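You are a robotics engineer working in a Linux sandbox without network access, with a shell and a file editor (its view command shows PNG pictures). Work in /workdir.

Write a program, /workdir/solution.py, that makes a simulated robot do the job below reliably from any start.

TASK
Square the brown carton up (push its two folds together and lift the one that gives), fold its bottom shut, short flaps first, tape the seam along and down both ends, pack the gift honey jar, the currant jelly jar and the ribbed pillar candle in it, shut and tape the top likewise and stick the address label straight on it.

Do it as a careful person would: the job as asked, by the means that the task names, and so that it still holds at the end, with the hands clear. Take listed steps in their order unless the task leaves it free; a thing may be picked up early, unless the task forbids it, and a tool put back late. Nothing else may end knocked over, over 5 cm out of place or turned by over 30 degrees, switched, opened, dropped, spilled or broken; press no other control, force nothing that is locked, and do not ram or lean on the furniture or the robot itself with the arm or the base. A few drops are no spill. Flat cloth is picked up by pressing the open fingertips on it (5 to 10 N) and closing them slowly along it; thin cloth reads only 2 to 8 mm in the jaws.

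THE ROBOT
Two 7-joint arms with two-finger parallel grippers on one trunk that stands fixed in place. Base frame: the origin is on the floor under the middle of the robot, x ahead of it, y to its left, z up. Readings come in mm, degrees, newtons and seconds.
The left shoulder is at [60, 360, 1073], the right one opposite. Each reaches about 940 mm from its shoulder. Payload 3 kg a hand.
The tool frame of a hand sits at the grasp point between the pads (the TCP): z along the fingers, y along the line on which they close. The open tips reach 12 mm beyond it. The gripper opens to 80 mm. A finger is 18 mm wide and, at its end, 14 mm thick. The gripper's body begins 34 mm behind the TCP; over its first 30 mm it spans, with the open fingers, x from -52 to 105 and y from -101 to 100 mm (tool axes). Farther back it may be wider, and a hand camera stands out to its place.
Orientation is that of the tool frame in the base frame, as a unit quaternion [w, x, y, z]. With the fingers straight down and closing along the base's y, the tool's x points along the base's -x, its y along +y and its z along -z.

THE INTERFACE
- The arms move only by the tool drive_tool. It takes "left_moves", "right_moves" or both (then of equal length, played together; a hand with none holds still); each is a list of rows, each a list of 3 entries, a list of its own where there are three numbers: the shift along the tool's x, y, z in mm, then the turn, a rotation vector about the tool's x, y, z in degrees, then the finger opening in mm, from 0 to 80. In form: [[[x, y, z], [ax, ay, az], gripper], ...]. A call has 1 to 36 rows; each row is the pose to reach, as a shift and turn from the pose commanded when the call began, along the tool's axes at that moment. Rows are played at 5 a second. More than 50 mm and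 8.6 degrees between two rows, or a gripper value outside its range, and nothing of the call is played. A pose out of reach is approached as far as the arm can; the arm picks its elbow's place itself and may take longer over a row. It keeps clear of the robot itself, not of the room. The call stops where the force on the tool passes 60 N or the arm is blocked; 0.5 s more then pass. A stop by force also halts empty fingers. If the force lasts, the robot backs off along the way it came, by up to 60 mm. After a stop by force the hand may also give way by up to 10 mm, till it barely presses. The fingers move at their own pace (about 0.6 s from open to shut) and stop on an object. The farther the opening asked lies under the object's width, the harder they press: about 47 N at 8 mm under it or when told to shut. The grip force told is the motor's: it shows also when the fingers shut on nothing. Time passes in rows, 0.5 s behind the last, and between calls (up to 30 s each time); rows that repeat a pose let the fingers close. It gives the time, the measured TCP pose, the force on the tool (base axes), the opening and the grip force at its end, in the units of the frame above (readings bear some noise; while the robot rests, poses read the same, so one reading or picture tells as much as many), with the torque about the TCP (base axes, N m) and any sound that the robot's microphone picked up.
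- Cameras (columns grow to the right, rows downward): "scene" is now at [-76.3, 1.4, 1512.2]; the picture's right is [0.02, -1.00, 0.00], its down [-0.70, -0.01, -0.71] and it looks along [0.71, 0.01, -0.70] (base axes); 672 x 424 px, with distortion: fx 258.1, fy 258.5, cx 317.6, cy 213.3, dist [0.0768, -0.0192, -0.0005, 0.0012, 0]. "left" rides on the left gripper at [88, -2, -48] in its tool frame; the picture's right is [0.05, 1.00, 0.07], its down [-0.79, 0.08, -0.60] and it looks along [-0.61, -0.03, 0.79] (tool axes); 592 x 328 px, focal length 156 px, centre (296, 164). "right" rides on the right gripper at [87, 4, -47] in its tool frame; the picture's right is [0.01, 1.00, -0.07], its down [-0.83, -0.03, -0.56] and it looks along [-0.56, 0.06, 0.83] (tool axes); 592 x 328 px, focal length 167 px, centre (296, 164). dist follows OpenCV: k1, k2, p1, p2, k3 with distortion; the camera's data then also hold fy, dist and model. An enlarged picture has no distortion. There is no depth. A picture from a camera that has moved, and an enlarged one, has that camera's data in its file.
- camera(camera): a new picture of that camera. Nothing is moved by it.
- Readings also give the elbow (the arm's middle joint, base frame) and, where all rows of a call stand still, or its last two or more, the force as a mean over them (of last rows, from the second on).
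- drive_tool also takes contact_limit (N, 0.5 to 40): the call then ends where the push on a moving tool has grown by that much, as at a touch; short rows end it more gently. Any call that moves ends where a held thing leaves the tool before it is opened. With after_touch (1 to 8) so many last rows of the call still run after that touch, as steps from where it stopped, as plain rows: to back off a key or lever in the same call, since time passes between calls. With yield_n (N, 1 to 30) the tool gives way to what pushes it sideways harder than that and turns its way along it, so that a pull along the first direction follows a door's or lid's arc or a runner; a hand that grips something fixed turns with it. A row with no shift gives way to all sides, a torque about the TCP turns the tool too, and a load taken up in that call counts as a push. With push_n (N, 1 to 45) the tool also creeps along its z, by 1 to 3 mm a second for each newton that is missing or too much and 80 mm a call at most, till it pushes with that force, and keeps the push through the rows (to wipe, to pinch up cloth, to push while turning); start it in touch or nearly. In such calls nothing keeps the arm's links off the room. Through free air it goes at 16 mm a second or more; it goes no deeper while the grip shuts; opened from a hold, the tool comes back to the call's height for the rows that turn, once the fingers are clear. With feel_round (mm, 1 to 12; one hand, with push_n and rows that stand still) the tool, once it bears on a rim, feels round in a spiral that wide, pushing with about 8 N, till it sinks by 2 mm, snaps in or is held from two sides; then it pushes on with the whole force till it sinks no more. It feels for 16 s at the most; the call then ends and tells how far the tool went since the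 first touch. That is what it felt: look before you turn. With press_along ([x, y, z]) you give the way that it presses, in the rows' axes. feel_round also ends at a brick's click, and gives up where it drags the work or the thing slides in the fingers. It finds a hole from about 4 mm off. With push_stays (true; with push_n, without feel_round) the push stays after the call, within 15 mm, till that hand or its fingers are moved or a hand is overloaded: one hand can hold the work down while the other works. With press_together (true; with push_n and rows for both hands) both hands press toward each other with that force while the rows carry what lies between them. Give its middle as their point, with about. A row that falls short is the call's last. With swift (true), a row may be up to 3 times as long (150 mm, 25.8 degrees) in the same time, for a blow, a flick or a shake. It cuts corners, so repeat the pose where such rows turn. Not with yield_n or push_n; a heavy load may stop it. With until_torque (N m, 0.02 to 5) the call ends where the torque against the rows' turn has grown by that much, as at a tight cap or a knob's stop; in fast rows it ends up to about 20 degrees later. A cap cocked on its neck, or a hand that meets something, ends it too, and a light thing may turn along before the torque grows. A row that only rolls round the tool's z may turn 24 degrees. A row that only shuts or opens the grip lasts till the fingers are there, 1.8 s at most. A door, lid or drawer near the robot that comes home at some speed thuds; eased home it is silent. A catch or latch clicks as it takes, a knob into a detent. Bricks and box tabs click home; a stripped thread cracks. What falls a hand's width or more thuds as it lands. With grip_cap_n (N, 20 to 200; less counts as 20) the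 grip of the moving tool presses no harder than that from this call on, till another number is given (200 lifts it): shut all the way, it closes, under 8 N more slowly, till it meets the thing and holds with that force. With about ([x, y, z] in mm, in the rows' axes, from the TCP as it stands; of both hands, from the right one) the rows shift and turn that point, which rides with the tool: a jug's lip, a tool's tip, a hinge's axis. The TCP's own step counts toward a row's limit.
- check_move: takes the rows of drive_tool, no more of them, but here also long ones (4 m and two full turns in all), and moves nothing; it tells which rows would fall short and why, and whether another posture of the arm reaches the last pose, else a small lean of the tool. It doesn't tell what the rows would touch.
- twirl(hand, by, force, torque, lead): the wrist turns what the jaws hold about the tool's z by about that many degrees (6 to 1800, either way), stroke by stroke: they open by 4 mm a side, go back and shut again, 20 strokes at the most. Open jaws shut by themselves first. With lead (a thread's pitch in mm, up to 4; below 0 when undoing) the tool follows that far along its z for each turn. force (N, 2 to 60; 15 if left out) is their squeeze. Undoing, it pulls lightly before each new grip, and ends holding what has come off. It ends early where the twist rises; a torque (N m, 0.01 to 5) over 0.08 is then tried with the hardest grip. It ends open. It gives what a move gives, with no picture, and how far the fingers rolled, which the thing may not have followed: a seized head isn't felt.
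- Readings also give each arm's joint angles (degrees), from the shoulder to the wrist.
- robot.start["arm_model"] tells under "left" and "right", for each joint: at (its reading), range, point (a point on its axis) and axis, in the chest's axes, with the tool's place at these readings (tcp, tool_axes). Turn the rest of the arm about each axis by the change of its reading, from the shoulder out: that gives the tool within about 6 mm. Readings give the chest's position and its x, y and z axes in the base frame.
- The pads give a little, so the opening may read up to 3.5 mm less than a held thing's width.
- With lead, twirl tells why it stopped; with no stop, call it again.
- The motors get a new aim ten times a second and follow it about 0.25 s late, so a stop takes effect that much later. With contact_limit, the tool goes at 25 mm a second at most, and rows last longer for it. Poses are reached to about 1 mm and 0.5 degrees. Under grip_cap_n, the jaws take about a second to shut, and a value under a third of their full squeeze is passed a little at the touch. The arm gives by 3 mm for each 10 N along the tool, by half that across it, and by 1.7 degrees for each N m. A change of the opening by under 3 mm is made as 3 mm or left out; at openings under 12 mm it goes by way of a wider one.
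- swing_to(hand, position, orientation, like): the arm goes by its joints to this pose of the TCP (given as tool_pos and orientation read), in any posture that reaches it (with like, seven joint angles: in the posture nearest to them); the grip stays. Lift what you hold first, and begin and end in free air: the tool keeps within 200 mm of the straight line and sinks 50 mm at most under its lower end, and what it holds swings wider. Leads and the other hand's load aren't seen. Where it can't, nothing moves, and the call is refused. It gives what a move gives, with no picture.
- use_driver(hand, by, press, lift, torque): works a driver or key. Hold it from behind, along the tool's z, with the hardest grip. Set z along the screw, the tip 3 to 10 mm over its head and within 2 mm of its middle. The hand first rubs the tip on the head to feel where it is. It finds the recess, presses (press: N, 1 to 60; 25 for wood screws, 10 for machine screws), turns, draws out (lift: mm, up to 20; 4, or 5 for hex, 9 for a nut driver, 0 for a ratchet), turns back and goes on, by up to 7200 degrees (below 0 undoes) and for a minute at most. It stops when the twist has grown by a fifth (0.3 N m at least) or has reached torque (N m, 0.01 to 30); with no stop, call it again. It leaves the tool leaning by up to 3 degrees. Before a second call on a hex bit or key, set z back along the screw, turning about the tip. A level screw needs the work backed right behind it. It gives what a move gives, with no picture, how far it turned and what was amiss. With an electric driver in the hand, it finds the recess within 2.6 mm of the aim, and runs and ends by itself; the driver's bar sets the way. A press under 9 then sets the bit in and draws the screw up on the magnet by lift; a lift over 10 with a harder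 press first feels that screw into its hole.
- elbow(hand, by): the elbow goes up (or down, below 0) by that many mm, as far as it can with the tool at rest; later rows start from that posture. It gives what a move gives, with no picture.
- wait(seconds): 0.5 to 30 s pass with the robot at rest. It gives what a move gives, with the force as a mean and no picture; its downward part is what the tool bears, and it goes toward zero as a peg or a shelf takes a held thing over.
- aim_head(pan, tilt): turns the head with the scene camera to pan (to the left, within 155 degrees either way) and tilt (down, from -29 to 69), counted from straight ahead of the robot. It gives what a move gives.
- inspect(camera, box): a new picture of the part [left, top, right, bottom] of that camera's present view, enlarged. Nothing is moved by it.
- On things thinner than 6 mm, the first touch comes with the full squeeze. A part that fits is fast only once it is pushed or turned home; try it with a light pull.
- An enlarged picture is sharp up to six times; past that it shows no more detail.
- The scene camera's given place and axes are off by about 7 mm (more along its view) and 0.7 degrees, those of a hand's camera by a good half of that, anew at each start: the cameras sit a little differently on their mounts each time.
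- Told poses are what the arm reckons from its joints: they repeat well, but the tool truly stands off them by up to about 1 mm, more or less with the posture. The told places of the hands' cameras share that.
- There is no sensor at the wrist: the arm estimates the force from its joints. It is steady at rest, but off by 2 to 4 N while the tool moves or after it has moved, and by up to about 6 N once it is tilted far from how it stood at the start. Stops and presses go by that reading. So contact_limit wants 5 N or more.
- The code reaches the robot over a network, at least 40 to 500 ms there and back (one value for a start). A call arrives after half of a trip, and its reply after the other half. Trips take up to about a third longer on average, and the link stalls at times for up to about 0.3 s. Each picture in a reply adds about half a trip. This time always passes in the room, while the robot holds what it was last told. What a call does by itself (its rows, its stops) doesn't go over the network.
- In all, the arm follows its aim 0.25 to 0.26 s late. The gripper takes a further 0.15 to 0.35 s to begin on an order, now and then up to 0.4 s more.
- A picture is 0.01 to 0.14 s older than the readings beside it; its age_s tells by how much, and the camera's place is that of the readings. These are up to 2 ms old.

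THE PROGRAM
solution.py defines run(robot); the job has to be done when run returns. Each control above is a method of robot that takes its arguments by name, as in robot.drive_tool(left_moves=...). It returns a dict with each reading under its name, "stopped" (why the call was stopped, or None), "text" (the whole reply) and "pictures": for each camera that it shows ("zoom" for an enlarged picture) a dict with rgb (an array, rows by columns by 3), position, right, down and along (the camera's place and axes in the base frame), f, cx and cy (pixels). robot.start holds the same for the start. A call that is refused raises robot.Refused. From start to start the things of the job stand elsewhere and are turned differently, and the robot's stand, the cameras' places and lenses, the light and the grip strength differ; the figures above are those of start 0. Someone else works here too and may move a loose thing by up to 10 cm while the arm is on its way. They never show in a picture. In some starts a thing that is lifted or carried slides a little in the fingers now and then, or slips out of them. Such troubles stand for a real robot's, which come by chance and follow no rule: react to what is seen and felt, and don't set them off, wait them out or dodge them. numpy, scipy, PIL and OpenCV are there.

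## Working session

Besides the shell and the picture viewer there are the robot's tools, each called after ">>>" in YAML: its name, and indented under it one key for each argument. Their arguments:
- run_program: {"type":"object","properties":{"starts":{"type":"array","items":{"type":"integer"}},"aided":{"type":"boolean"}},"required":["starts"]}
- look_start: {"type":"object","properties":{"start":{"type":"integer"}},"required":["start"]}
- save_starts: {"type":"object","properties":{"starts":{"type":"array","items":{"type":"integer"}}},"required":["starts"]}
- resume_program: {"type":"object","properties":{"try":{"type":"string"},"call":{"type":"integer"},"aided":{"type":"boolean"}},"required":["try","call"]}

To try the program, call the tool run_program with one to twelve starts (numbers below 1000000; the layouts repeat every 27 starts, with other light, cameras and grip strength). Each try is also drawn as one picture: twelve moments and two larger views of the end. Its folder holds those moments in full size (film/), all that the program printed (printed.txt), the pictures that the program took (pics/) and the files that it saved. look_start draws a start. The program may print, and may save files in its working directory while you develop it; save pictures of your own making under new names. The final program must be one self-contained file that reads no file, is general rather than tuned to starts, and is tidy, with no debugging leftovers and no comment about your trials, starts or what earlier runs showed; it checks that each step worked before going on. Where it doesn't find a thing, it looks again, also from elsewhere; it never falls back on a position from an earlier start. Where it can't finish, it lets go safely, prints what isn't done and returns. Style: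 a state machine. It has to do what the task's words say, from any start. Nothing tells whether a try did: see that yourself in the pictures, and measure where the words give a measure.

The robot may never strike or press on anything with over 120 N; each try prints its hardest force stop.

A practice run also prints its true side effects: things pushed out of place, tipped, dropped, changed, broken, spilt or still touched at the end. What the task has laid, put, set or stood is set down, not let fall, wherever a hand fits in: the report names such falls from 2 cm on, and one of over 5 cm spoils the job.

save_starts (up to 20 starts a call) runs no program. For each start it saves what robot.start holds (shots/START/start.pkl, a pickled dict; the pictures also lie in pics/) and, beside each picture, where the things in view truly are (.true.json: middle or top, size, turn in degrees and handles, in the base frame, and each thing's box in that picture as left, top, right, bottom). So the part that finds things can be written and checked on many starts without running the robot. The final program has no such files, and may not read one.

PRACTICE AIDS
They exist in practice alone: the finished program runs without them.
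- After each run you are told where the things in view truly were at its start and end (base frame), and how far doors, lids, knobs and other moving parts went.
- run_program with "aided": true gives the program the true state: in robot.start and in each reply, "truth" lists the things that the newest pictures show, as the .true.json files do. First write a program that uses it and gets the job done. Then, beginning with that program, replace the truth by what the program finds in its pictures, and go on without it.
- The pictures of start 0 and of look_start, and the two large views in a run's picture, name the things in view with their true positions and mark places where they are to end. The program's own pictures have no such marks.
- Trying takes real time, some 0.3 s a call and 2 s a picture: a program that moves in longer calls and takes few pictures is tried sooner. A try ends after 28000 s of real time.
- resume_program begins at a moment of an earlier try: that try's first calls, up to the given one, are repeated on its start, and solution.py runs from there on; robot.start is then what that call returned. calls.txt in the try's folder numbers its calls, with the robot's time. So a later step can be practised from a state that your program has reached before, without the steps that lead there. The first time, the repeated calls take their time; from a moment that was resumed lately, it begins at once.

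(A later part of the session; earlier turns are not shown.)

```bash
cd /workdir/dev; sed -n 420,570p src/60_job.py; cat src/45_eyes.py
```

```text
        self.box = standing(ON_BOTTOM)
        self.see(UPRIGHT)
        if not self.eyes.seam_is_taped(standing(ON_FLAPS)):
            return "spread"
        self.box = standing(ON_FLAPS)
        self.see(SHUT)
        return "turn_over"

    # ------------------------------------------------------------ states: tape

    def fetch_gun(self):
        bot, eyes = self.bot, self.eyes
        gun = eyes.seek("right", eyes.gun)
        grasp = Pose(gun.at(*GUN_GRASP[:2], 28), turn(Z, gun.yaw) @ GUN_TO_TOOL, 0)
        self.taping = script = bot.begin([tape_script(self.box, grasp, bot.aim["left"], kind) for kind in (0, 1, -1)],
                                         staying=["left"], loads={"right": GUN_BALLS})
        bot.go("right", script["approach"][0][1], hold=1)
        now = eyes.gun_in(eyes.look(gun.at(-35, 0, 40), 200, "right"), gun.c, 280, 1)
        if norm(now.c - gun.c) > 12:
            bot.park("right")
            return "fetch_gun"
        bot.both(script["approach"][1:])
        bot.gently(script["reach"], 10)
        bot.jaws("right", 0, grip_cap_n=200)
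        require(abs(bot.gap("right") - 21) < 5, "the gun's handle is not in the jaws")
        self.holding("right", script["lay"], script["back"][::-1])
        bot.both(script["lift"], step=20)
        bot.both(script["bring"], step=30)
        return "tape"

    def tape(self):
        bot, script, run = self.bot, self.taping, TapeRun(self.bot, self.box)
        bot.bear("left", run.HOLD)
        bot.both(script["true up"], step=10, hold=2)
        bot.both(script["rise"], step=20)
        run.land(50, -60)
        run.climb()
        run.land(96)
        run.roll_to(70)
        bot.both(script["change"][:-1], step=20, hold=1)
        bot.settle("left")
        bot.go("left", script["change"][-1][0].up(-3), step=8, hold=2)
        bot.bear("left", run.HOLD)
        run.roll_to(-95)
        run.descend()
        run.cut()
        bot.both(script["back"], step=30)
        bot.both(script["lay"], step=20, hold=2)
        self.set_down("right", 30)
        bot.move(left=[bot.aim["left"].up(70)], right=[bot.aim["right"].up(110)], step=20)
        bot.park()
        return "check_tape"

    def check_tape(self):
        bot, eyes = self.bot, self.eyes
        self.see(SHUT)
        require(eyes.is_shut(self.box) and eyes.seam_is_taped(self.box), "the seam is not taped all along")
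        require(eyes.end_is_taped(self.box, -1, "scene"), "the near end is not taped")
        bot.both(bot.begin([peek_script(self.box, lean) for lean in (10, 0, -10)])["peek"], hold=2)
        require(eyes.end_is_taped(self.box, 1, "right"), "the far end is not taped")
        bot.park()
        if self.bottom_shut:
            self.done("taping its top")
            return "make_room"
        self.done("taping its bottom")
        return "turn_over"

    # ------------------------------------------------------------ states: goods and label

    def pack(self):
        self.find_goods()
        good, box = self.unpacked[0], self.box
        along, across, camera = IN_CARTON[good]
        place, scripts = box.at(along, across, 2 * CARD - ON_BOTTOM), []
        for hand in sorted(HANDS, key=lambda hand: max(stretch(hand, place), stretch(hand, self.goods[good]))):
            if stretch(hand, self.goods[good]) < 770:
                scripts += [carry_script(hand, grip, Pose(place + Z * good.grip, turn(Z, box.yaw + camera - yaw) @ grip.R, 0), 190)
                            for yaw, grip in self.grips(hand, good, box.yaw + camera + vec(0, 45, -45, 90, -90, 180))]
        if self.bot.plan([lanes(script) for script in scripts]).margin < 2:
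            self.move_aside(good, card_balls(slabs(box, self.flaps, SHUT)) + vec(0, 0, -40, 25), True)
        elif self.carry(good, place, scripts):
            self.unpacked.remove(good)
            self.see()
        if self.unpacked:
            return "pack"
        self.done("packing")
        return "fold_short"

    def make_room(self):
        """Pushes the parcel aside if it stands where the hand has to go for the label."""
        bot, box = self.bot, self.box
        self.label = self.eyes.seek("left", self.eyes.label)
        script = label_script(self.label, label_place(box))
        hand = hand_balls({part: script[part] for part in ("approach", "reach")})
        travel = next(travel for travel in range(0, 500, 10)
                      if clearance(card_balls(slabs(replace(box, c=box.at(0, -travel)), SHUT, SHUT)), hand) > 12)
        if travel == 0:
            return "take_label"
        script = bot.begin([shove_script(box, travel + 10)])
        bot.both(script["approach"])
        bot.gently(script["push"], 16)
        bot.both(script["leave"], step=20)
        bot.park()
        self.box = replace(box, c=box.at(0, -travel - 10))
        self.see()
        return "make_room"

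    def take_label(self):
        bot = self.bot
        self.labelling = script = bot.begin([label_script(self.label, label_place(self.box))])
        bot.both(script["approach"], step=25)
        bot.gently(script["reach"], 8)
        bot.jaws("left", 0, grip_cap_n=25)
        bot.both(script["peel"], step=6, hold=1)
        bot.both(script["carry"], step=20, hold=2)
        require(not self.eyes.label_near(self.label), "the label has stayed on its feeder")
        return "stick_label"

    def stick_label(self):
        bot, script, place = self.bot, self.labelling, label_place(self.box)
        bot.both(script["lay"], step=8, hold=2)
        dabbing = bot.begin([{"hold": lefts([bot.aim["left"]]), **dab_script(place, lean)} for lean in (15, 5, 25)], staying=["left"])
        bot.both(dabbing["approach"], step=25)
        for i, (_, dab) in enumerate(dabbing["dabs"]):
            bot.go("right", bot.aim["right"].up(10), dab.up(10), step=10, hold=1)
            require(bot.touch("right", -Z * 25), "the lid is not felt under the label")
            bot.bear("right", 14)
            if i == 0:
                bot.jaws("left", 10)
                bot.both(script["let go"], step=6)
                bot.both(script["leave"], step=25)
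                bot.park("left")
        bot.shift("right", Z * 80, step=20)
        bot.park()
        return "check_label"

    def check_label(self):
        self.see(SHUT)
        label = self.eyes.label_near(label_place(self.box))
        require(label, "the label does not lie flat on the lid")
        if abs(wrap(label.yaw - self.box.yaw, 180)) < 6:
            self.done("labelling")
        return "end"


def run(robot):
    Job(robot).run()


# ---------------------------------------------------------------- finding things

BENCH, BENCH_HALF = vec(720, -170, 0), (270, 720)
TABLE_TOP = 32.0
MOUNT_DOUBT = vec(0.7, 0.7, 0.7, 6, 6, 9)
LOOKOUTS = {"left": vec(520, 150, 400), "right": vec(520, -330, 400)}


class Eyes:
    """Finds the things of the job. Each finder raises Trouble where it does not see its thing."""

    def __init__(self, bot):
        self.bot = bot
        self.camera = "scene"
        self.lenses = dict(bot.now["pictures"])
        self.mounts = {camera: np.zeros(6) for camera in self.lenses}
        self.held_at = {hand: bot.pose(hand) for hand in HANDS}
        self.table = 750.0
        self.fit = 0.0

    def look(self, middle, half, camera=None, height=0.0):
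        """An enlarged picture of the room around a point."""
        camera = camera or self.camera
        corners = middle + np.array(list(product((-1, 1), repeat=3))) * (*np.broadcast_to(half, 2), height)
        if camera in HANDS:
            now, then = self.bot.pose(camera), self.held_at[camera]
            corners = then.p + (corners - now.p) @ now.R @ then.R.T
        lens = View(self.lenses[camera], self.mounts[camera])
        pixels = np.clip(lens.pixel(corners), 0, lens.size)
        extent = lens.size * np.clip(((np.ptp(pixels, axis=0) + 8) / lens.size).max(), 1 / 6, 1)
        low = np.clip((pixels.min(0) + pixels.max(0) - extent) / 2, 0, lens.size - extent)
        reply = self.bot.call("inspect", camera=camera, box=[int(edge) for edge in (*low, *(low + extent))])
        return View(reply["pictures"]["zoom"], self.mounts[camera])

    def seek(self, hand, finder, *arguments):
        """Runs a finder with the head camera and, where that fails, with the camera of a hand held over the table."""
        with suppress(Trouble):
            return finder(*arguments)
        self.bot.go(hand, replace(PARKED[hand], p=LOOKOUTS[hand] + Z * self.table), hold=2)
        self.camera = hand
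        try:
            return finder(*arguments)
        finally:
            self.camera = "scene"
            self.bot.go(hand, PARKED[hand])

    def overview(self):
        return self.look(BENCH + Z * self.table, BENCH_HALF)

    def sight_fingers(self, camera, hand):
        pose = self.bot.pose(hand)
        view = self.look(pose.p, 100 if camera == "scene" else (12, 55), camera, 15)
        return [(view.picture, *seen) for seen in finger_pixels(view, pose, 45 if camera == "scene" else 14)]

    def calibrate(self, camera, sightings):
        """Finds how a camera truly sits, from where it saw fingers. Tells how many of the sightings agree."""
        def misses(mount):
            views = [View(picture, mount) for picture, _, _ in sightings]
            return np.concatenate([(view.pixel(point) - pixel) * norm(point - view.eye) / view.focal / 0.6
                                   for view, (_, point, pixel) in zip(views, sightings)] + [mount / MOUNT_DOUBT])

        found = least_squares(misses, np.zeros(6), loss="soft_l1", f_scale=2)
        self.mounts[camera] = found.x
        return int((np.abs(found.fun[:-6]).reshape(-1, 2).max(1) < 5).sum())

    def arm_balls(self):
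        return np.vstack([self.bot.arms[hand].balls(self.bot.joints(hand)) for hand in HANDS])

    def flat_carton(self):
        """The flat carton, sought as the best oblong of its size that is warmer in colour than its surround."""
        points = grid(BENCH + Z * (self.table + 8), (330, 720), 4)
        colour = self.overview().colour(points)
        warmth = np.float32(1.5 * colour[..., 0] - colour[..., 2])
        rise = np.stack(np.gradient(cv2.GaussianBlur(warmth, (0, 0), 1.5)), -1)
        best = (0.25, None)
        for yaw in range(-180, 0, 3):
            box, sides = Box(np.zeros(3), yaw), []
            for out, along, reach, length in ((box.u, box.v, 188, 125), (box.v, box.u, 128, 185)):
                for sign in (1, -1):
                    line = np.zeros((121, 121), np.float32)
                    ends = [tuple(int(round(c)) for c in 60 + (sign * out * reach + along * end)[1::-1] / 4) for end in (-length, length)]
                    cv2.line(line, *ends, 1)
                    sides.append(cv2.filter2D(np.tanh(-sign * rise @ out[:2] / 0.05), -1, line / line.sum()))
            score = (np.mean(sides, 0) + np.min(sides, 0)) / 2 * (np.abs(points[..., 0] - BENCH[0]) < 200)
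            if score.max() > best[0]:
                best = (score.max(), Box(points.reshape(-1, 3)[score.argmax()] - box.u * 80 - Z * 8, yaw, 2))
        require(best[1], "the flat carton is not to be seen")
        return best[1]

    def fitted(self, view, shape, guesses, doubt):
        """The figures of the carton that fit best: near one of the guesses or, if clearly better, farther off."""
        balls = self.arm_balls()
        fits = [(*fit_slabs(view, shape, guess, doubt, balls), 0.04) for guess in guesses]
        if len(fits) > 1 or fits[0][1] < 0.5:
            fits += [(*fit_slabs(view, shape, search_slabs(view, shape, guess, balls), doubt, balls), 0)
                     for guess in guesses]
        figures, self.fit, _ = max(fits, key=lambda found: found[1] + found[2])
        require(self.fit > 0.33, "the carton is not to be seen as it should be")
        return figures

    def lying_carton(self, guess, doubt=(10, 10, 2, 0.1)):
        def box(figures):
            return Box(vec(*figures[:2], self.table), *figures[2:])

        rise = sin(guess.corner)
        view = self.look(guess.at(80 * cos(guess.corner), 0, 80 * rise), (190, 215), height=50 * rise)
        return box(self.fitted(view, lambda figures: lying_slabs(box(figures)),
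                               [(*guess.c[:2], guess.yaw, guess.corner)], doubt))

    def upright_carton(self, guess, likely):
        """The carton and the angles of its upper flaps, which are expected near one of the likely sets."""
        def box(figures):
            return Box(vec(*figures[:2], guess.c[2]), *figures[2:4])

        lower = UPRIGHT if guess.c[2] > self.table + 100 else SHUT
        doubts = (0.5, 0.5, 3, 3) if min(map(min, likely)) > 80 else (8, 8, 8, 8)
        view = self.look(guess.at(up=20 - 20 * cos(lower[0])), (150, 200), height=100)
        figures = self.fitted(view, lambda figures: slabs(box(figures), figures[4:], lower),
                              [(*guess.c[:2], guess.yaw, guess.corner, *flaps) for flaps in likely],
                              (9, 9, 2.5, 2, *doubts))
        return box(figures), figures[4:]

    def is_shut(self, box):
        """Whether the right long flap, which faces the camera, shows at no open angle."""
        view, balls, no_shift = self.look(box.at(up=LID), 170), self.arm_balls(), np.zeros((1, 3))
        shapes = [slabs(box, (90, 90, 90, angle), SHUT) for angle in range(-84, 67, 3)]
        return all(support(view, edge_marks(parts[RIGHT_FLAP])[:, FREE_EDGES], parts, balls, no_shift)[0] < 0.65
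                   for parts in shapes)

    def seam_is_taped(self, box):
        view = self.look(box.at(up=LID), 140, height=30)
        return shows_tape(view, box, [(along, LID) for along in range(-100, 101, 10)])

    def end_is_taped(self, box, end, camera):
        view = self.look(box.at(end * HALF_LENGTH, 0, 20), 70, camera, 40)
        return shows_tape(view, box, [(end * HALF_LENGTH, LID - down) for down in range(12, 29, 2)])

    def table_edge(self, flat):
        """The table's front edge, as a Box on it whose u points over the table."""
        def change(edge, height):
            colour = view.colour(edge.at(up=height) + depths[:, None, None] * edge.u + np.arange(-450, 450, 10)[:, None] * edge.v)
            return contrast(np.median(colour[:-3] - colour[3:], 1), 0, 0.15)

        view, depths, edges = self.overview(), np.arange(0, -230, -2.0), []
        for yaw in np.arange(-20, 20.1, 0.5):
            edge = Box(flat.at(80) - X * 70, yaw)
            score = change(edge, 0) + change(edge, -TABLE_TOP)
            edges.append((score.max(), Box(edge.at(depths[score.argmax()] - 3), yaw)))
        score, edge = max(edges, key=lambda found: found[0])
        require(score > 0.4, "the table's edge is not to be seen")
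        return edge

    def label(self):
        """The address label on its feeder: a light oblong of its size with a dark surround."""
        view, points = self.overview(), grid(BENCH + vec(60, 0, self.table + LABEL_HEIGHT), BENCH_HALF, 2)
        for level in np.arange(4.0, 5.3, 0.2):
            for rough in light_oblongs(view, points, level, 2):
                if lightness_beside(view, rough, -5) > 1.7 * lightness_beside(view, rough, 10):
                    if label := self.label_near(rough):
                        return label
        raise Trouble("the address label is not to be seen")

    def label_near(self, rough):
        """The label, if it lies flat near a place."""
        view = self.look(rough.c, 90)
        paper = np.percentile(np.exp(view.colour(grid(rough.c, 30, 2)).min(-1)), 75)
        level = math.log((paper + lightness_beside(view, rough, 10)) / 2)
        return next(light_oblongs(view, grid(rough.c, 85, 0.5), level, 0.5), None)

    def gun(self):
        rough = self.gun_in(self.overview(), BENCH, BENCH_HALF, 2.5)
        return self.gun_in(self.look(rough.at(-35, 0, 40), 140), rough.c, 200, 1)

    def gun_in(self, view, middle, half, step):
        """The tape gun, by its red hub and handle; u runs from the handle to the roller."""
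        points = grid(vec(*middle[:2], self.table + GUN_HUB[2]), half, step)
        red = broad(is_red(view.colour(points)) & view.shows(points), 5 / step)
        parts = [rectangle(patch) for patch in patches(red, points, 1500 / step ** 2)]
        stem = np.subtract(GUN_HUB, GUN_HANDLE)
        for (hub, _, across, narrow), (handle, _, length, _) in permutations(parts, 2):
            way = hub - view.onto(handle, self.table + GUN_HANDLE[2])
            if 42 < narrow <= across < 90 and 90 < length < 180 and abs(norm(way) - norm(stem)) < 30:
                yaw = azimuth(way) - math.degrees(math.asin(stem[1] / norm(way[:2])))
                return Box(hub - turn(Z, yaw) @ GUN_HUB, yaw)
        raise Trouble("the tape gun is not to be seen")

    def likenesses(self, view, good, middle, half, least):
        """Where things with this good's top stand, within half of a middle that lies on the same level."""
        def tops(around, half, step, least):
            return round_tops(view, grid(around, half, step), good.radius, COLOURED[good], least)

        return [tops(top, 2, 0.5, 0)[0] - Z * good.top for top in tops(middle + Z * good.top, half, 1.5, least)]

    def good(self, good, middle):
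        """Where a good stands on the part of the table around a middle."""
        view = self.look(middle, (220, 340), height=35)
        for place in self.likenesses(view, good, middle, (240, 340), 0.5):
            if has_neck(view, place + Z * good.top) != (good is CANDLE):
                return place
        raise Trouble(f"the {good.name} is not to be seen")

    def good_below(self, hand, good, middle, half, others=()):
        """Where a hand's camera sees a good; others are the places of other goods."""
        view = self.look(middle + Z * good.top, 100, hand)
        for place in self.likenesses(view, good, middle, 18, 0.4) or self.likenesses(view, good, middle, half, 0.5):
            if all(norm(place - other) > 38 for other in others):
                return place
        raise Trouble(f"the {good.name} is not to be seen from the {hand} hand")

    def fallen_good(self, good, middle, others):
        """A good that lies on its side near a place: its middle, and as u the way to its top."""
        def lying(yaw):
            box = Box(middle + Z * good.body, yaw)
            back = np.array([box.at(along * good.top, across) + unit(view.eye - box.c) * 20
                             for along in (-0.4, -0.2, 0, 0.2, 0.4) for across in (-14, -7, 0, 7, 14)])
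            colours = view.colour(back + shifts[:, None])
            coloured = COLOURED[good](colours)
            score = support(view, lying_outline(box, good, view.eye), NO_SLABS, balls[:0], shifts)
            i = np.argmax(score := score * np.minimum(1, 2.5 * coloured.mean(1)))
            hues = np.where(coloured[i], hue(colours[i]), -1)
            return score[i], Box(box.c + shifts[i], yaw + 180 * (np.median(hues[:5]) > np.median(hues[-5:])))

        view, shifts = self.look(middle, 190), grid(np.zeros(3), 180, 2).reshape(-1, 3)
        balls = np.array([[*other + Z * 35, 38] for other in others]).reshape(-1, 4)
        shifts = shifts[~hidden(middle + Z * good.body + shifts, view.eye, NO_SLABS, balls)]
        score, box = max(map(lying, range(0, 180, 5)), key=lambda found: found[0])
        self.fit = score
        require(score > 0.5, f"the {good.name} is not to be seen, standing or lying")
        return box

    def bare_places(self, view, edge, start):
        """Places with bare table all round: nothing there crosses the grain, which runs along the edge."""
        step = 3
        across = (start - edge.c) @ edge.v + np.arange(0, 700, step)
        points = edge.c + np.arange(6, 330, step)[:, None, None] * edge.u + across[:, None] * edge.v
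        colour = view.colour(points)
        bare = (np.linalg.norm(np.roll(colour, 1, 1) - np.roll(colour, -1, 1), axis=2) < 0.17) & view.shows(points)
        room = ndimage.distance_transform_edt(np.pad(bare, 1))[1:-1, 1:-1] * step
        pieces, _ = ndimage.label(room > 12)
        on_table = np.isin(pieces, pieces[:, :300 // step]) & (room > 42)
        return points[::4, ::4][on_table[::4, ::4]]
```

```bash
cd /workdir/dev; cat src/30_bot.py src/35_things.py src/58_room.py
```

```text
# ---------------------------------------------------------------- moving the robot

PARKED = {"left": Pose(vec(400, 450, 1300), axes(-Z, y=Y), 80),
          "right": Pose(vec(400, -450, 1300), axes(-Z, y=Y), 80)}


@dataclass
class Plan:
    """Paths for one or both hands, and the postures to begin them in."""
    margin: float
    paths: dict
    postures: dict
    choice: int


class Bot:
    """Drives the hands through poses of the base frame."""

    def __init__(self, robot):
        self.robot = robot
        self.now = dict(robot.start)
        self.arms = {}
        self.aim = {}
        self.floor = 800.0
        for hand in HANDS:
            self.arms[hand] = Arm(robot.start["arm_model"][hand], np.array(self.now["chest position"]),
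                                  self.now["chest axes"])
            self.aim[hand] = self.pose(hand)
        self.home = {hand: self.joints(hand) for hand in HANDS}

    def call(self, name, **arguments):
        try:
            reply = getattr(self.robot, name)(**arguments)
        except self.robot.Refused as refusal:
            raise Trouble(f"the robot refused {name}: {refusal}") from None
        self.now.update(reply)
        return reply

    def pose(self, hand):
        w, x, y, z = self.now[hand + "_orientation"]
        return Pose(vec(*self.now[hand + "_tool_pos"]), Rotation.from_quat([x, y, z, w]).as_matrix(),
                    float(np.clip(self.gap(hand), 0, 80)))

    def gap(self, hand):
        return self.now[hand + "_finger_gap"]

    def force(self, hand):
        return vec(*self.now[hand + "_force"])

    def torque(self, hand):
        return vec(*self.now[hand + "_torque"])

    def joints(self, hand):
        return vec(*self.now[hand + "_joint angles"])

    def settle(self, hand):
        """Takes the hand to be where it is measured; true while it bears on nothing."""
        self.aim[hand] = self.pose(hand).jaws(self.aim[hand].gap)

    def move(self, step=40.0, angle=7.5, hold=0, **arguments):
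        """Plays the paths given as left= and right= together. Tells whether a touch ended them."""
        paths = {hand: arguments.pop(hand) for hand in HANDS if hand in arguments}
        rows = {hand: [self.aim[hand]] for hand in paths}
        for i in range(max(len(path) for path in paths.values())):
            legs = {hand: (rows[hand][-1], path[min(i, len(path) - 1)]) for hand, path in paths.items()}
            count = max(a.steps_to(b, step, angle) for a, b in legs.values())
            for hand, (a, b) in legs.items():
                rows[hand] += [a.toward(b, k / count) for k in range(1, count + 1)]
        rows = {hand: poses[1:] + poses[-1:] * hold for hand, poses in rows.items()}
        while any(rows.values()):
            count = min(36, *(len(poses) for poses in rows.values()))
            while any(self._turned_far(hand, poses[:count]) for hand, poses in rows.items()):
                count -= 1
            if self._play({hand: poses[:count] for hand, poses in rows.items()}, arguments):
                return True
            rows = {hand: poses[count:] for hand, poses in rows.items()}
        return False

    def _turned_far(self, hand, poses):
        return any(norm(turn_between(self.aim[hand].R, pose.R)) > 160 for pose in poses)

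    def _play(self, rows, options):
        moves = {}
        for hand, poses in rows.items():
            start = self.aim[hand]
            moves[hand + "_moves"] = [[(start.R.T @ (pose.p - start.p)).tolist(),
                                       turn_between(start.R, pose.R).tolist(), float(pose.gap)]
                                      for pose in poses]
        stopped = self.call("drive_tool", **moves, **options)["stopped"]
        for hand, poses in rows.items():
            self.aim[hand] = poses[-1]
        short = [hand for hand in rows if self.pose(hand).steps_to(self.aim[hand], 25, 9) > 1]
        if stopped or short:
            for hand in HANDS if stopped else rows:
                self.settle(hand)
        if short and not stopped:
            raise Trouble(f"the {short[0]} hand fell short")
        if stopped and "as much as was asked" not in stopped:
            raise Trouble(stopped)
        return bool(stopped)

    def go(self, hand, *path, **options):
        return self.move(**{hand: list(path)}, **options)

    def both(self, pairs, **options):
        """Plays pairs (left pose, right pose), in which None holds still."""
        paths = {}
        for hand, poses in zip(HANDS, zip(*pairs)):
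            if any(poses):
                last = self.aim[hand]
                paths[hand] = [last := pose or last for pose in poses]
        return self.move(**paths, **options)

    def gently(self, pairs, limit=26):
        """Plays pairs slowly, and gives up where a hand meets more resistance than limit."""
        if self.both(pairs, step=10, hold=2, contact_limit=limit):
            raise Trouble("a hand met something in its way")

    def shift(self, hand, by, **options):
        return self.go(hand, self.aim[hand].by(by), **options)

    def jaws(self, hand, gap, **options):
        self.go(hand, self.aim[hand].jaws(gap), hold=4, **options)

    def touch(self, hand, by, limit=5):
        """Feels its way along a shift till it touches something. Tells whether it did."""
        return self.shift(hand, by, step=3, contact_limit=limit)

    def bear(self, hand, push):
        """Presses down on what the hand already touches, till it does so with this force."""
        for _ in range(5):
            missing = push - self.force(hand)[2]
            if abs(missing) < 4:
                return
            self.shift(hand, -Z * np.clip(0.35 * missing, -4, 6), step=3, hold=2)
        raise Trouble(f"the {hand} hand finds nothing firm to press on")

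    def aloft(self, hand, pose):
        """A pose above this one, nearer to the shoulder and clear of the other hand, from where the arm can swing."""
        shoulder = self.arms[hand].points[1]
        out = (pose.p - shoulder) * vec(1, 1, 0)
        p = pose.p - out * max(0.0, 1 - 580 / norm(out))
        y = max(p[1], 120) if hand == "left" else min(p[1], -230)
        return replace(pose, p=vec(p[0], y, max(p[2], self.floor + 270)))

    def plan(self, choices, staying=(), loads=None):
        """The best of several ways {hand: path}, whose paths run side by side.

        The hands named in staying keep their posture; loads holds balls that ride on a hand.
        """
        best = Plan(-np.inf, {}, {}, -1)
        for choice, paths in enumerate(choices):
            paths = {hand: [self.aim[hand] if hand in staying else self.aloft(hand, path[0])] + path
                     for hand, path in paths.items()}
            tried = {hand: self._candidates(hand, path, hand in staying, (loads or {}).get(hand))
                     for hand, path in paths.items()}
            if any(len(margin) == 0 for _, margin, _, _ in tried.values()):
                continue
            if len(tried) == 1:
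                (hand, (postures, margin, effort, _)), = tried.items()
                i = np.argmax(margin - effort)
                plan = Plan(margin[i], paths, {hand: postures[i]}, choice)
            else:
                (ql, ml, el, bl), (qr, mr, er, br) = tried["left"], tried["right"]
                apart = np.minimum(clearance(bl[:, None, :, LIMB_AND_WRIST], br[None]),
                                   clearance(bl[:, None], br[None, :, :, LIMB_AND_WRIST]))
                margin = np.minimum(np.minimum(ml[:, None], mr[None]), (apart.min(2) - 2) / 2)
                score = margin + 0.2 * (ml[:, None] + mr[None]) - el[:, None] - er[None]
                i, j = np.unravel_index(np.argmax(score), score.shape)
                plan = Plan(margin[i, j], paths, {"left": ql[i], "right": qr[j]}, choice)
            if plan.margin > best.margin + 1:
                best = plan
            if best.margin >= 0.75 * AMPLE:
                break
        return best

    def _candidates(self, hand, path, stays, load):
        arm, q = self.arms[hand], self.joints(hand)
        postures = q[None] if stays else arm.postures(path[0], q)
        if len(postures) == 0:
            return postures, [], [], []
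        track, margin = arm.follow(postures, path, self.floor)
        margin = np.minimum(margin, AMPLE)
        effort = np.abs(postures - q) @ vec(1, 1, 1, 1, 1, 1, 0.3) / 80
        keep = []
        for i in np.argsort(effort - margin):
            if len(keep) < 20 and all(np.abs(postures[i] - postures[k]).max() > 9 for k in keep):
                keep.append(i)
        balls = arm.balls(track[keep])
        if load is not None:
            riding = np.array([np.c_[pose.p + load[:, :3] @ pose.R.T, load[:, 3]] for pose in path])
            balls = np.concatenate([balls, np.broadcast_to(riding, (len(keep), *riding.shape))], 2)
        return postures[keep], margin[keep], effort[keep], balls

    def swing(self, hand, pose, posture):
        """Goes by the joints to a pose high in free air."""
        if abs(pose.gap - self.aim[hand].gap) > 2:
            self.go(hand, self.aim[hand].jaws(pose.gap))
        x, y, z, w = Rotation.from_matrix(pose.R).as_quat().tolist()
        reply = self.call("swing_to", hand=hand, position=pose.p.tolist(), orientation=[w, x, y, z],
                          like=posture.tolist())
        self.settle(hand)
        if reply["stopped"]:
            raise Trouble(reply["stopped"])

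    def begin(self, scripts, staying=(), loads=None):
        """Picks the script that the arms can follow best, takes its postures, and gives it."""
        plan = self.plan([lanes(script) for script in scripts], staying, loads)
        if plan.margin < 0:
            raise Trouble("the arms cannot reach the work")
        for hand, path in plan.paths.items():
            if hand not in staying:
                self.swing(hand, path[0], plan.postures[hand])
        return scripts[plan.choice]

    def park(self, *hands):
        """Takes the hands up from the work, and then out of the head camera's view."""
        hands = [hand for hand in hands or HANDS if norm(self.aim[hand].p - PARKED[hand].p) > 20]
        if hands:
            self.move(**{hand: [self.aloft(hand, self.aim[hand])] for hand in hands})
        for hand in hands:
            self.swing(hand, PARKED[hand].jaws(self.aim[hand].gap), self.home[hand])


# ---------------------------------------------------------------- the things of the job

CARD = 3.7
HALF_LENGTH, HALF_WIDTH = 113.6, 83.0
SHORT_HINGE, LONG_HINGE = (110.0, 44.0), (79.6, 48.0)
FLAP = 82.0
LID = 51.5
ON_FLAPS, ON_BOTTOM = 128.5, 50.5
FINGER_END, FINGER_HALF_WIDTH, FINGER_THICKNESS = 12.0, 9.0, 14.0
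WALLS = NEAR, FAR, LEFT, RIGHT = (-1, 0), (1, 0), (0, 1), (0, -1)

# How far the flaps of these four walls are folded inward, at stages of the work.
UPRIGHT, ONE_OUT, FLARED = (0, 0, 0, 0), (0, 0, 0, -68), (-18, 0, -54, -68)
SPRUNG, SHUT = (57, 57, 30, 25), (90, 90, 90, 90)


@dataclass(frozen=True, eq=False)
class Box:
    """The carton: the middle of its walls, the way its seam runs (u, away from the robot), its corner angle."""
    c: np.ndarray
    yaw: float
    corner: float = 90.0

    @property
    def u(self):
        return heading(self.yaw)

    @property
    def v(self):
        return heading(self.yaw + 90)

    def at(self, along=0.0, across=0.0, up=0.0):
        return self.c + self.u * along + heading(self.yaw + self.corner) * across + Z * up

    def out(self, side):
        """The outward normal of a wall."""
        return side[0] * heading(self.yaw + self.corner - 90) + side[1] * self.v

    def on_flap(self, side, angle, reach, face=CARD, aside=0.0):
        """A point of a wall's upper flap, when that is folded inward by angle; face is 0 on its inside."""
        if side[0]:
            hinge = self.at(side[0] * SHORT_HINGE[0], aside, SHORT_HINGE[1])
        else:
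            hinge = self.at(aside, side[1] * LONG_HINGE[0], LONG_HINGE[1])
        out = self.out(side)
        return hinge + (Z * cos(angle) - out * sin(angle)) * reach + (out * cos(angle) + Z * sin(angle)) * face


@dataclass(frozen=True)
class Good:
    """A thing to pack: the radius and height of its round top, the height of the grip, the radius of its body."""
    name: str
    radius: float
    top: float
    grip: float
    body: float


GOODS = HONEY, JELLY, CANDLE = (Good("honey jar", 22, 70, 66, 25), Good("jelly jar", 22, 70, 66, 25),
                                Good("pillar candle", 23.5, 55, 56, 23.5))
LABEL_HALF_LENGTH, LABEL_HALF_WIDTH, LABEL_HEIGHT = 57.0, 38.0, 75.5
GUN_HUB, GUN_HANDLE = (37, 8, 53), (-88, -18, 29)


# ---------------------------------------------------------------- room on the table

SHOULDERS = {"left": vec(60, 360), "right": vec(60, -360)}
HANDIEST, WORK_YAW, LYING_YAW = vec(660, -150), -26.0, -63.0
NUDGES = list(product((LEFT, FAR), (0, 30, -30, 60, -60), (30, 60, 90, 120)))


def stretch(hand, point):
    return norm(point[:2] - SHOULDERS[hand])


def hand_balls(script):
    """Balls that cover the hands all through a script."""
    balls = []
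    for pose in filter(None, (pose for part in script.values() for pair in part for pose in pair)):
        hand = np.vstack([HAND_BALLS, [[0, side * (pose.gap / 2 + 7), 2, 10] for side in (-1, 1)]])
        balls.append(np.c_[pose.p + hand[:, :3] @ pose.R.T, hand[:, 3]])
    return np.vstack(balls)


def card_balls(*shapes):
    return np.pad(edge_marks(np.vstack(shapes))[0][::5], ((0, 0), (0, 1)))


def room(balls, posts):
    """How far balls stay from each of some upright posts (x, y, top, radius)."""
    beside = np.linalg.norm(balls[:, None, :2] - posts[:, :2], axis=2) - posts[:, 3]
    above = balls[:, None, 2] - posts[:, 2]
    return (np.where(above > 0, np.hypot(np.maximum(beside, 0), above), beside) - balls[:, 3:]).min(0)


def goods_posts(places):
    return np.array([[*place + Z * 70, 27] for place in places]).reshape(-1, 4)


@dataclass
class Opening:
    """How the flat carton is to be opened: the nudge due first, where it is to lie, and the room that all this takes."""
    nudge: dict | None
    lying: Box
    balls: np.ndarray


class Layout:
    """Finds room for the work between the table's edge, the label's feeder and the tape gun."""

    def __init__(self, edge, label, gun):
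        self.edge = edge
        feeder = [[*label.at(along, across), 22] for along in (-14, 26, 66) for across in (-40, 0, 40)]
        feeder += [[*label.at(-38, across), 20] for across in (-20, 20)]
        parts = ((37, 8, 56), (105, -35, 25), (139, -54, 14), (-40, -18, 18), (-90, -18, 16), (-140, -18, 16))
        self.fixtures = np.array(feeder + [[*gun.at(along, across, 54), radius] for along, across, radius in parts])
        self.spot, self.work_balls = self._work_spot()

    def inside(self, point):
        return (point - self.edge.c) @ self.edge.u

    def _work_spot(self):
        """Where the carton is to stand, and balls for all that comes low over the table there."""
        high, low = (Box(vec(*HANDIEST, self.edge.c[2] + up), WORK_YAW) for up in (ON_FLAPS, ON_BOTTOM))
        shut = card_balls(slabs(low, SHUT, SHUT))
        work = np.vstack([shut, card_balls(slabs(low, (-42, 0, -100, -120), SHUT)), [*low.at(170, 0, 20), 35],
                          hand_balls(flip_script(high, low, (16, 0), 0)), hand_balls(spread_script(low, low, True)),
                          hand_balls(long_flaps_script(low, (0, 0, -55, -70), (1, 1), 0))])

        def cost(shift):
            moved = vec(*shift, 0, 0)
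            c = low.c + moved[:3]
            faults = (4 - room(work + moved, self.fixtures).min(), 22 - room(shut + moved, self.fixtures).min(),
                      stretch("left", c) - 822, stretch("right", c) - 665, (122 - self.inside(c)) / 2)
            return norm(moved * (1.5, 1, 0, 0)) + 5 * np.maximum(faults, 0).sum()

        shift = vec(*min(product(range(-30, 51, 10), range(-110, 41, 10)), key=cost), 0, 0)
        return low.at(up=-ON_BOTTOM) + shift[:3], work + shift

    def _lying_places(self, flat):
        """Places where the carton may come to lie as it is opened, each with its cost."""
        if stretch("left", flat.at(-110)) < 785 and stretch("right", flat.at(282)) < 810:
            for shift in product((0, 35, -35, -70), (0, 40, -40, -80)):
                c = flat.c + vec(*shift, 0)
                if c[0] > 590 and c[1] > -300 and stretch("right", c) < 675 and self.inside(c) > 90:
                    yield norm(shift) / 70 + ((flat.yaw - LYING_YAW) / 35) ** 2, Box(c, LYING_YAW)

    def openings(self, flat):
        """The ways to open the flat carton that keep clear of the fixtures, the easiest first."""
        ways, front = [], [(0, [], flat)]
        for _ in range(3):
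            ways += [(cost + more, nudges, end, lying) for cost, nudges, end in front for more, lying in self._lying_places(end)]
            front = [(cost + 1 + nudge[2] / 200 + abs(nudge[1]) / 200, nudges + [(start, *nudge)], end)
                     for cost, nudges, start in front if len(nudges) < 2 for nudge in NUDGES
                     if self.inside((end := nudged(start, *nudge)).at(80)) > 85 and self._can_nudge(start, *nudge[:2])]
        least = np.minimum(room(card_balls(lying_slabs(flat)), self.fixtures) - 6, 8)
        for _, nudges, end, lying in sorted(ways, key=lambda way: way[0]):
            shapes = [start for start, *_ in nudges[1:]] + [end, lying, replace(lying, corner=141)]
            cards = card_balls(*map(lying_slabs, shapes))
            if (room(cards, self.fixtures) > least).all():
                scripts = [nudge_script(*nudge) for nudge in nudges] + [square_script(end, lying)]
                hands = np.vstack([hand_balls(script) for script in scripts])
                if room(hands, self.fixtures).min() > 6:
                    yield Opening(scripts[0] if nudges else None, lying, np.vstack([cards, hands]))

    def _can_nudge(self, flat, wall, offset):
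        point = flat_edge(flat, wall, offset)
        return stretch("right", point) < 890 and room(np.array([[*point, 20]]), self.fixtures).min() > 0
```

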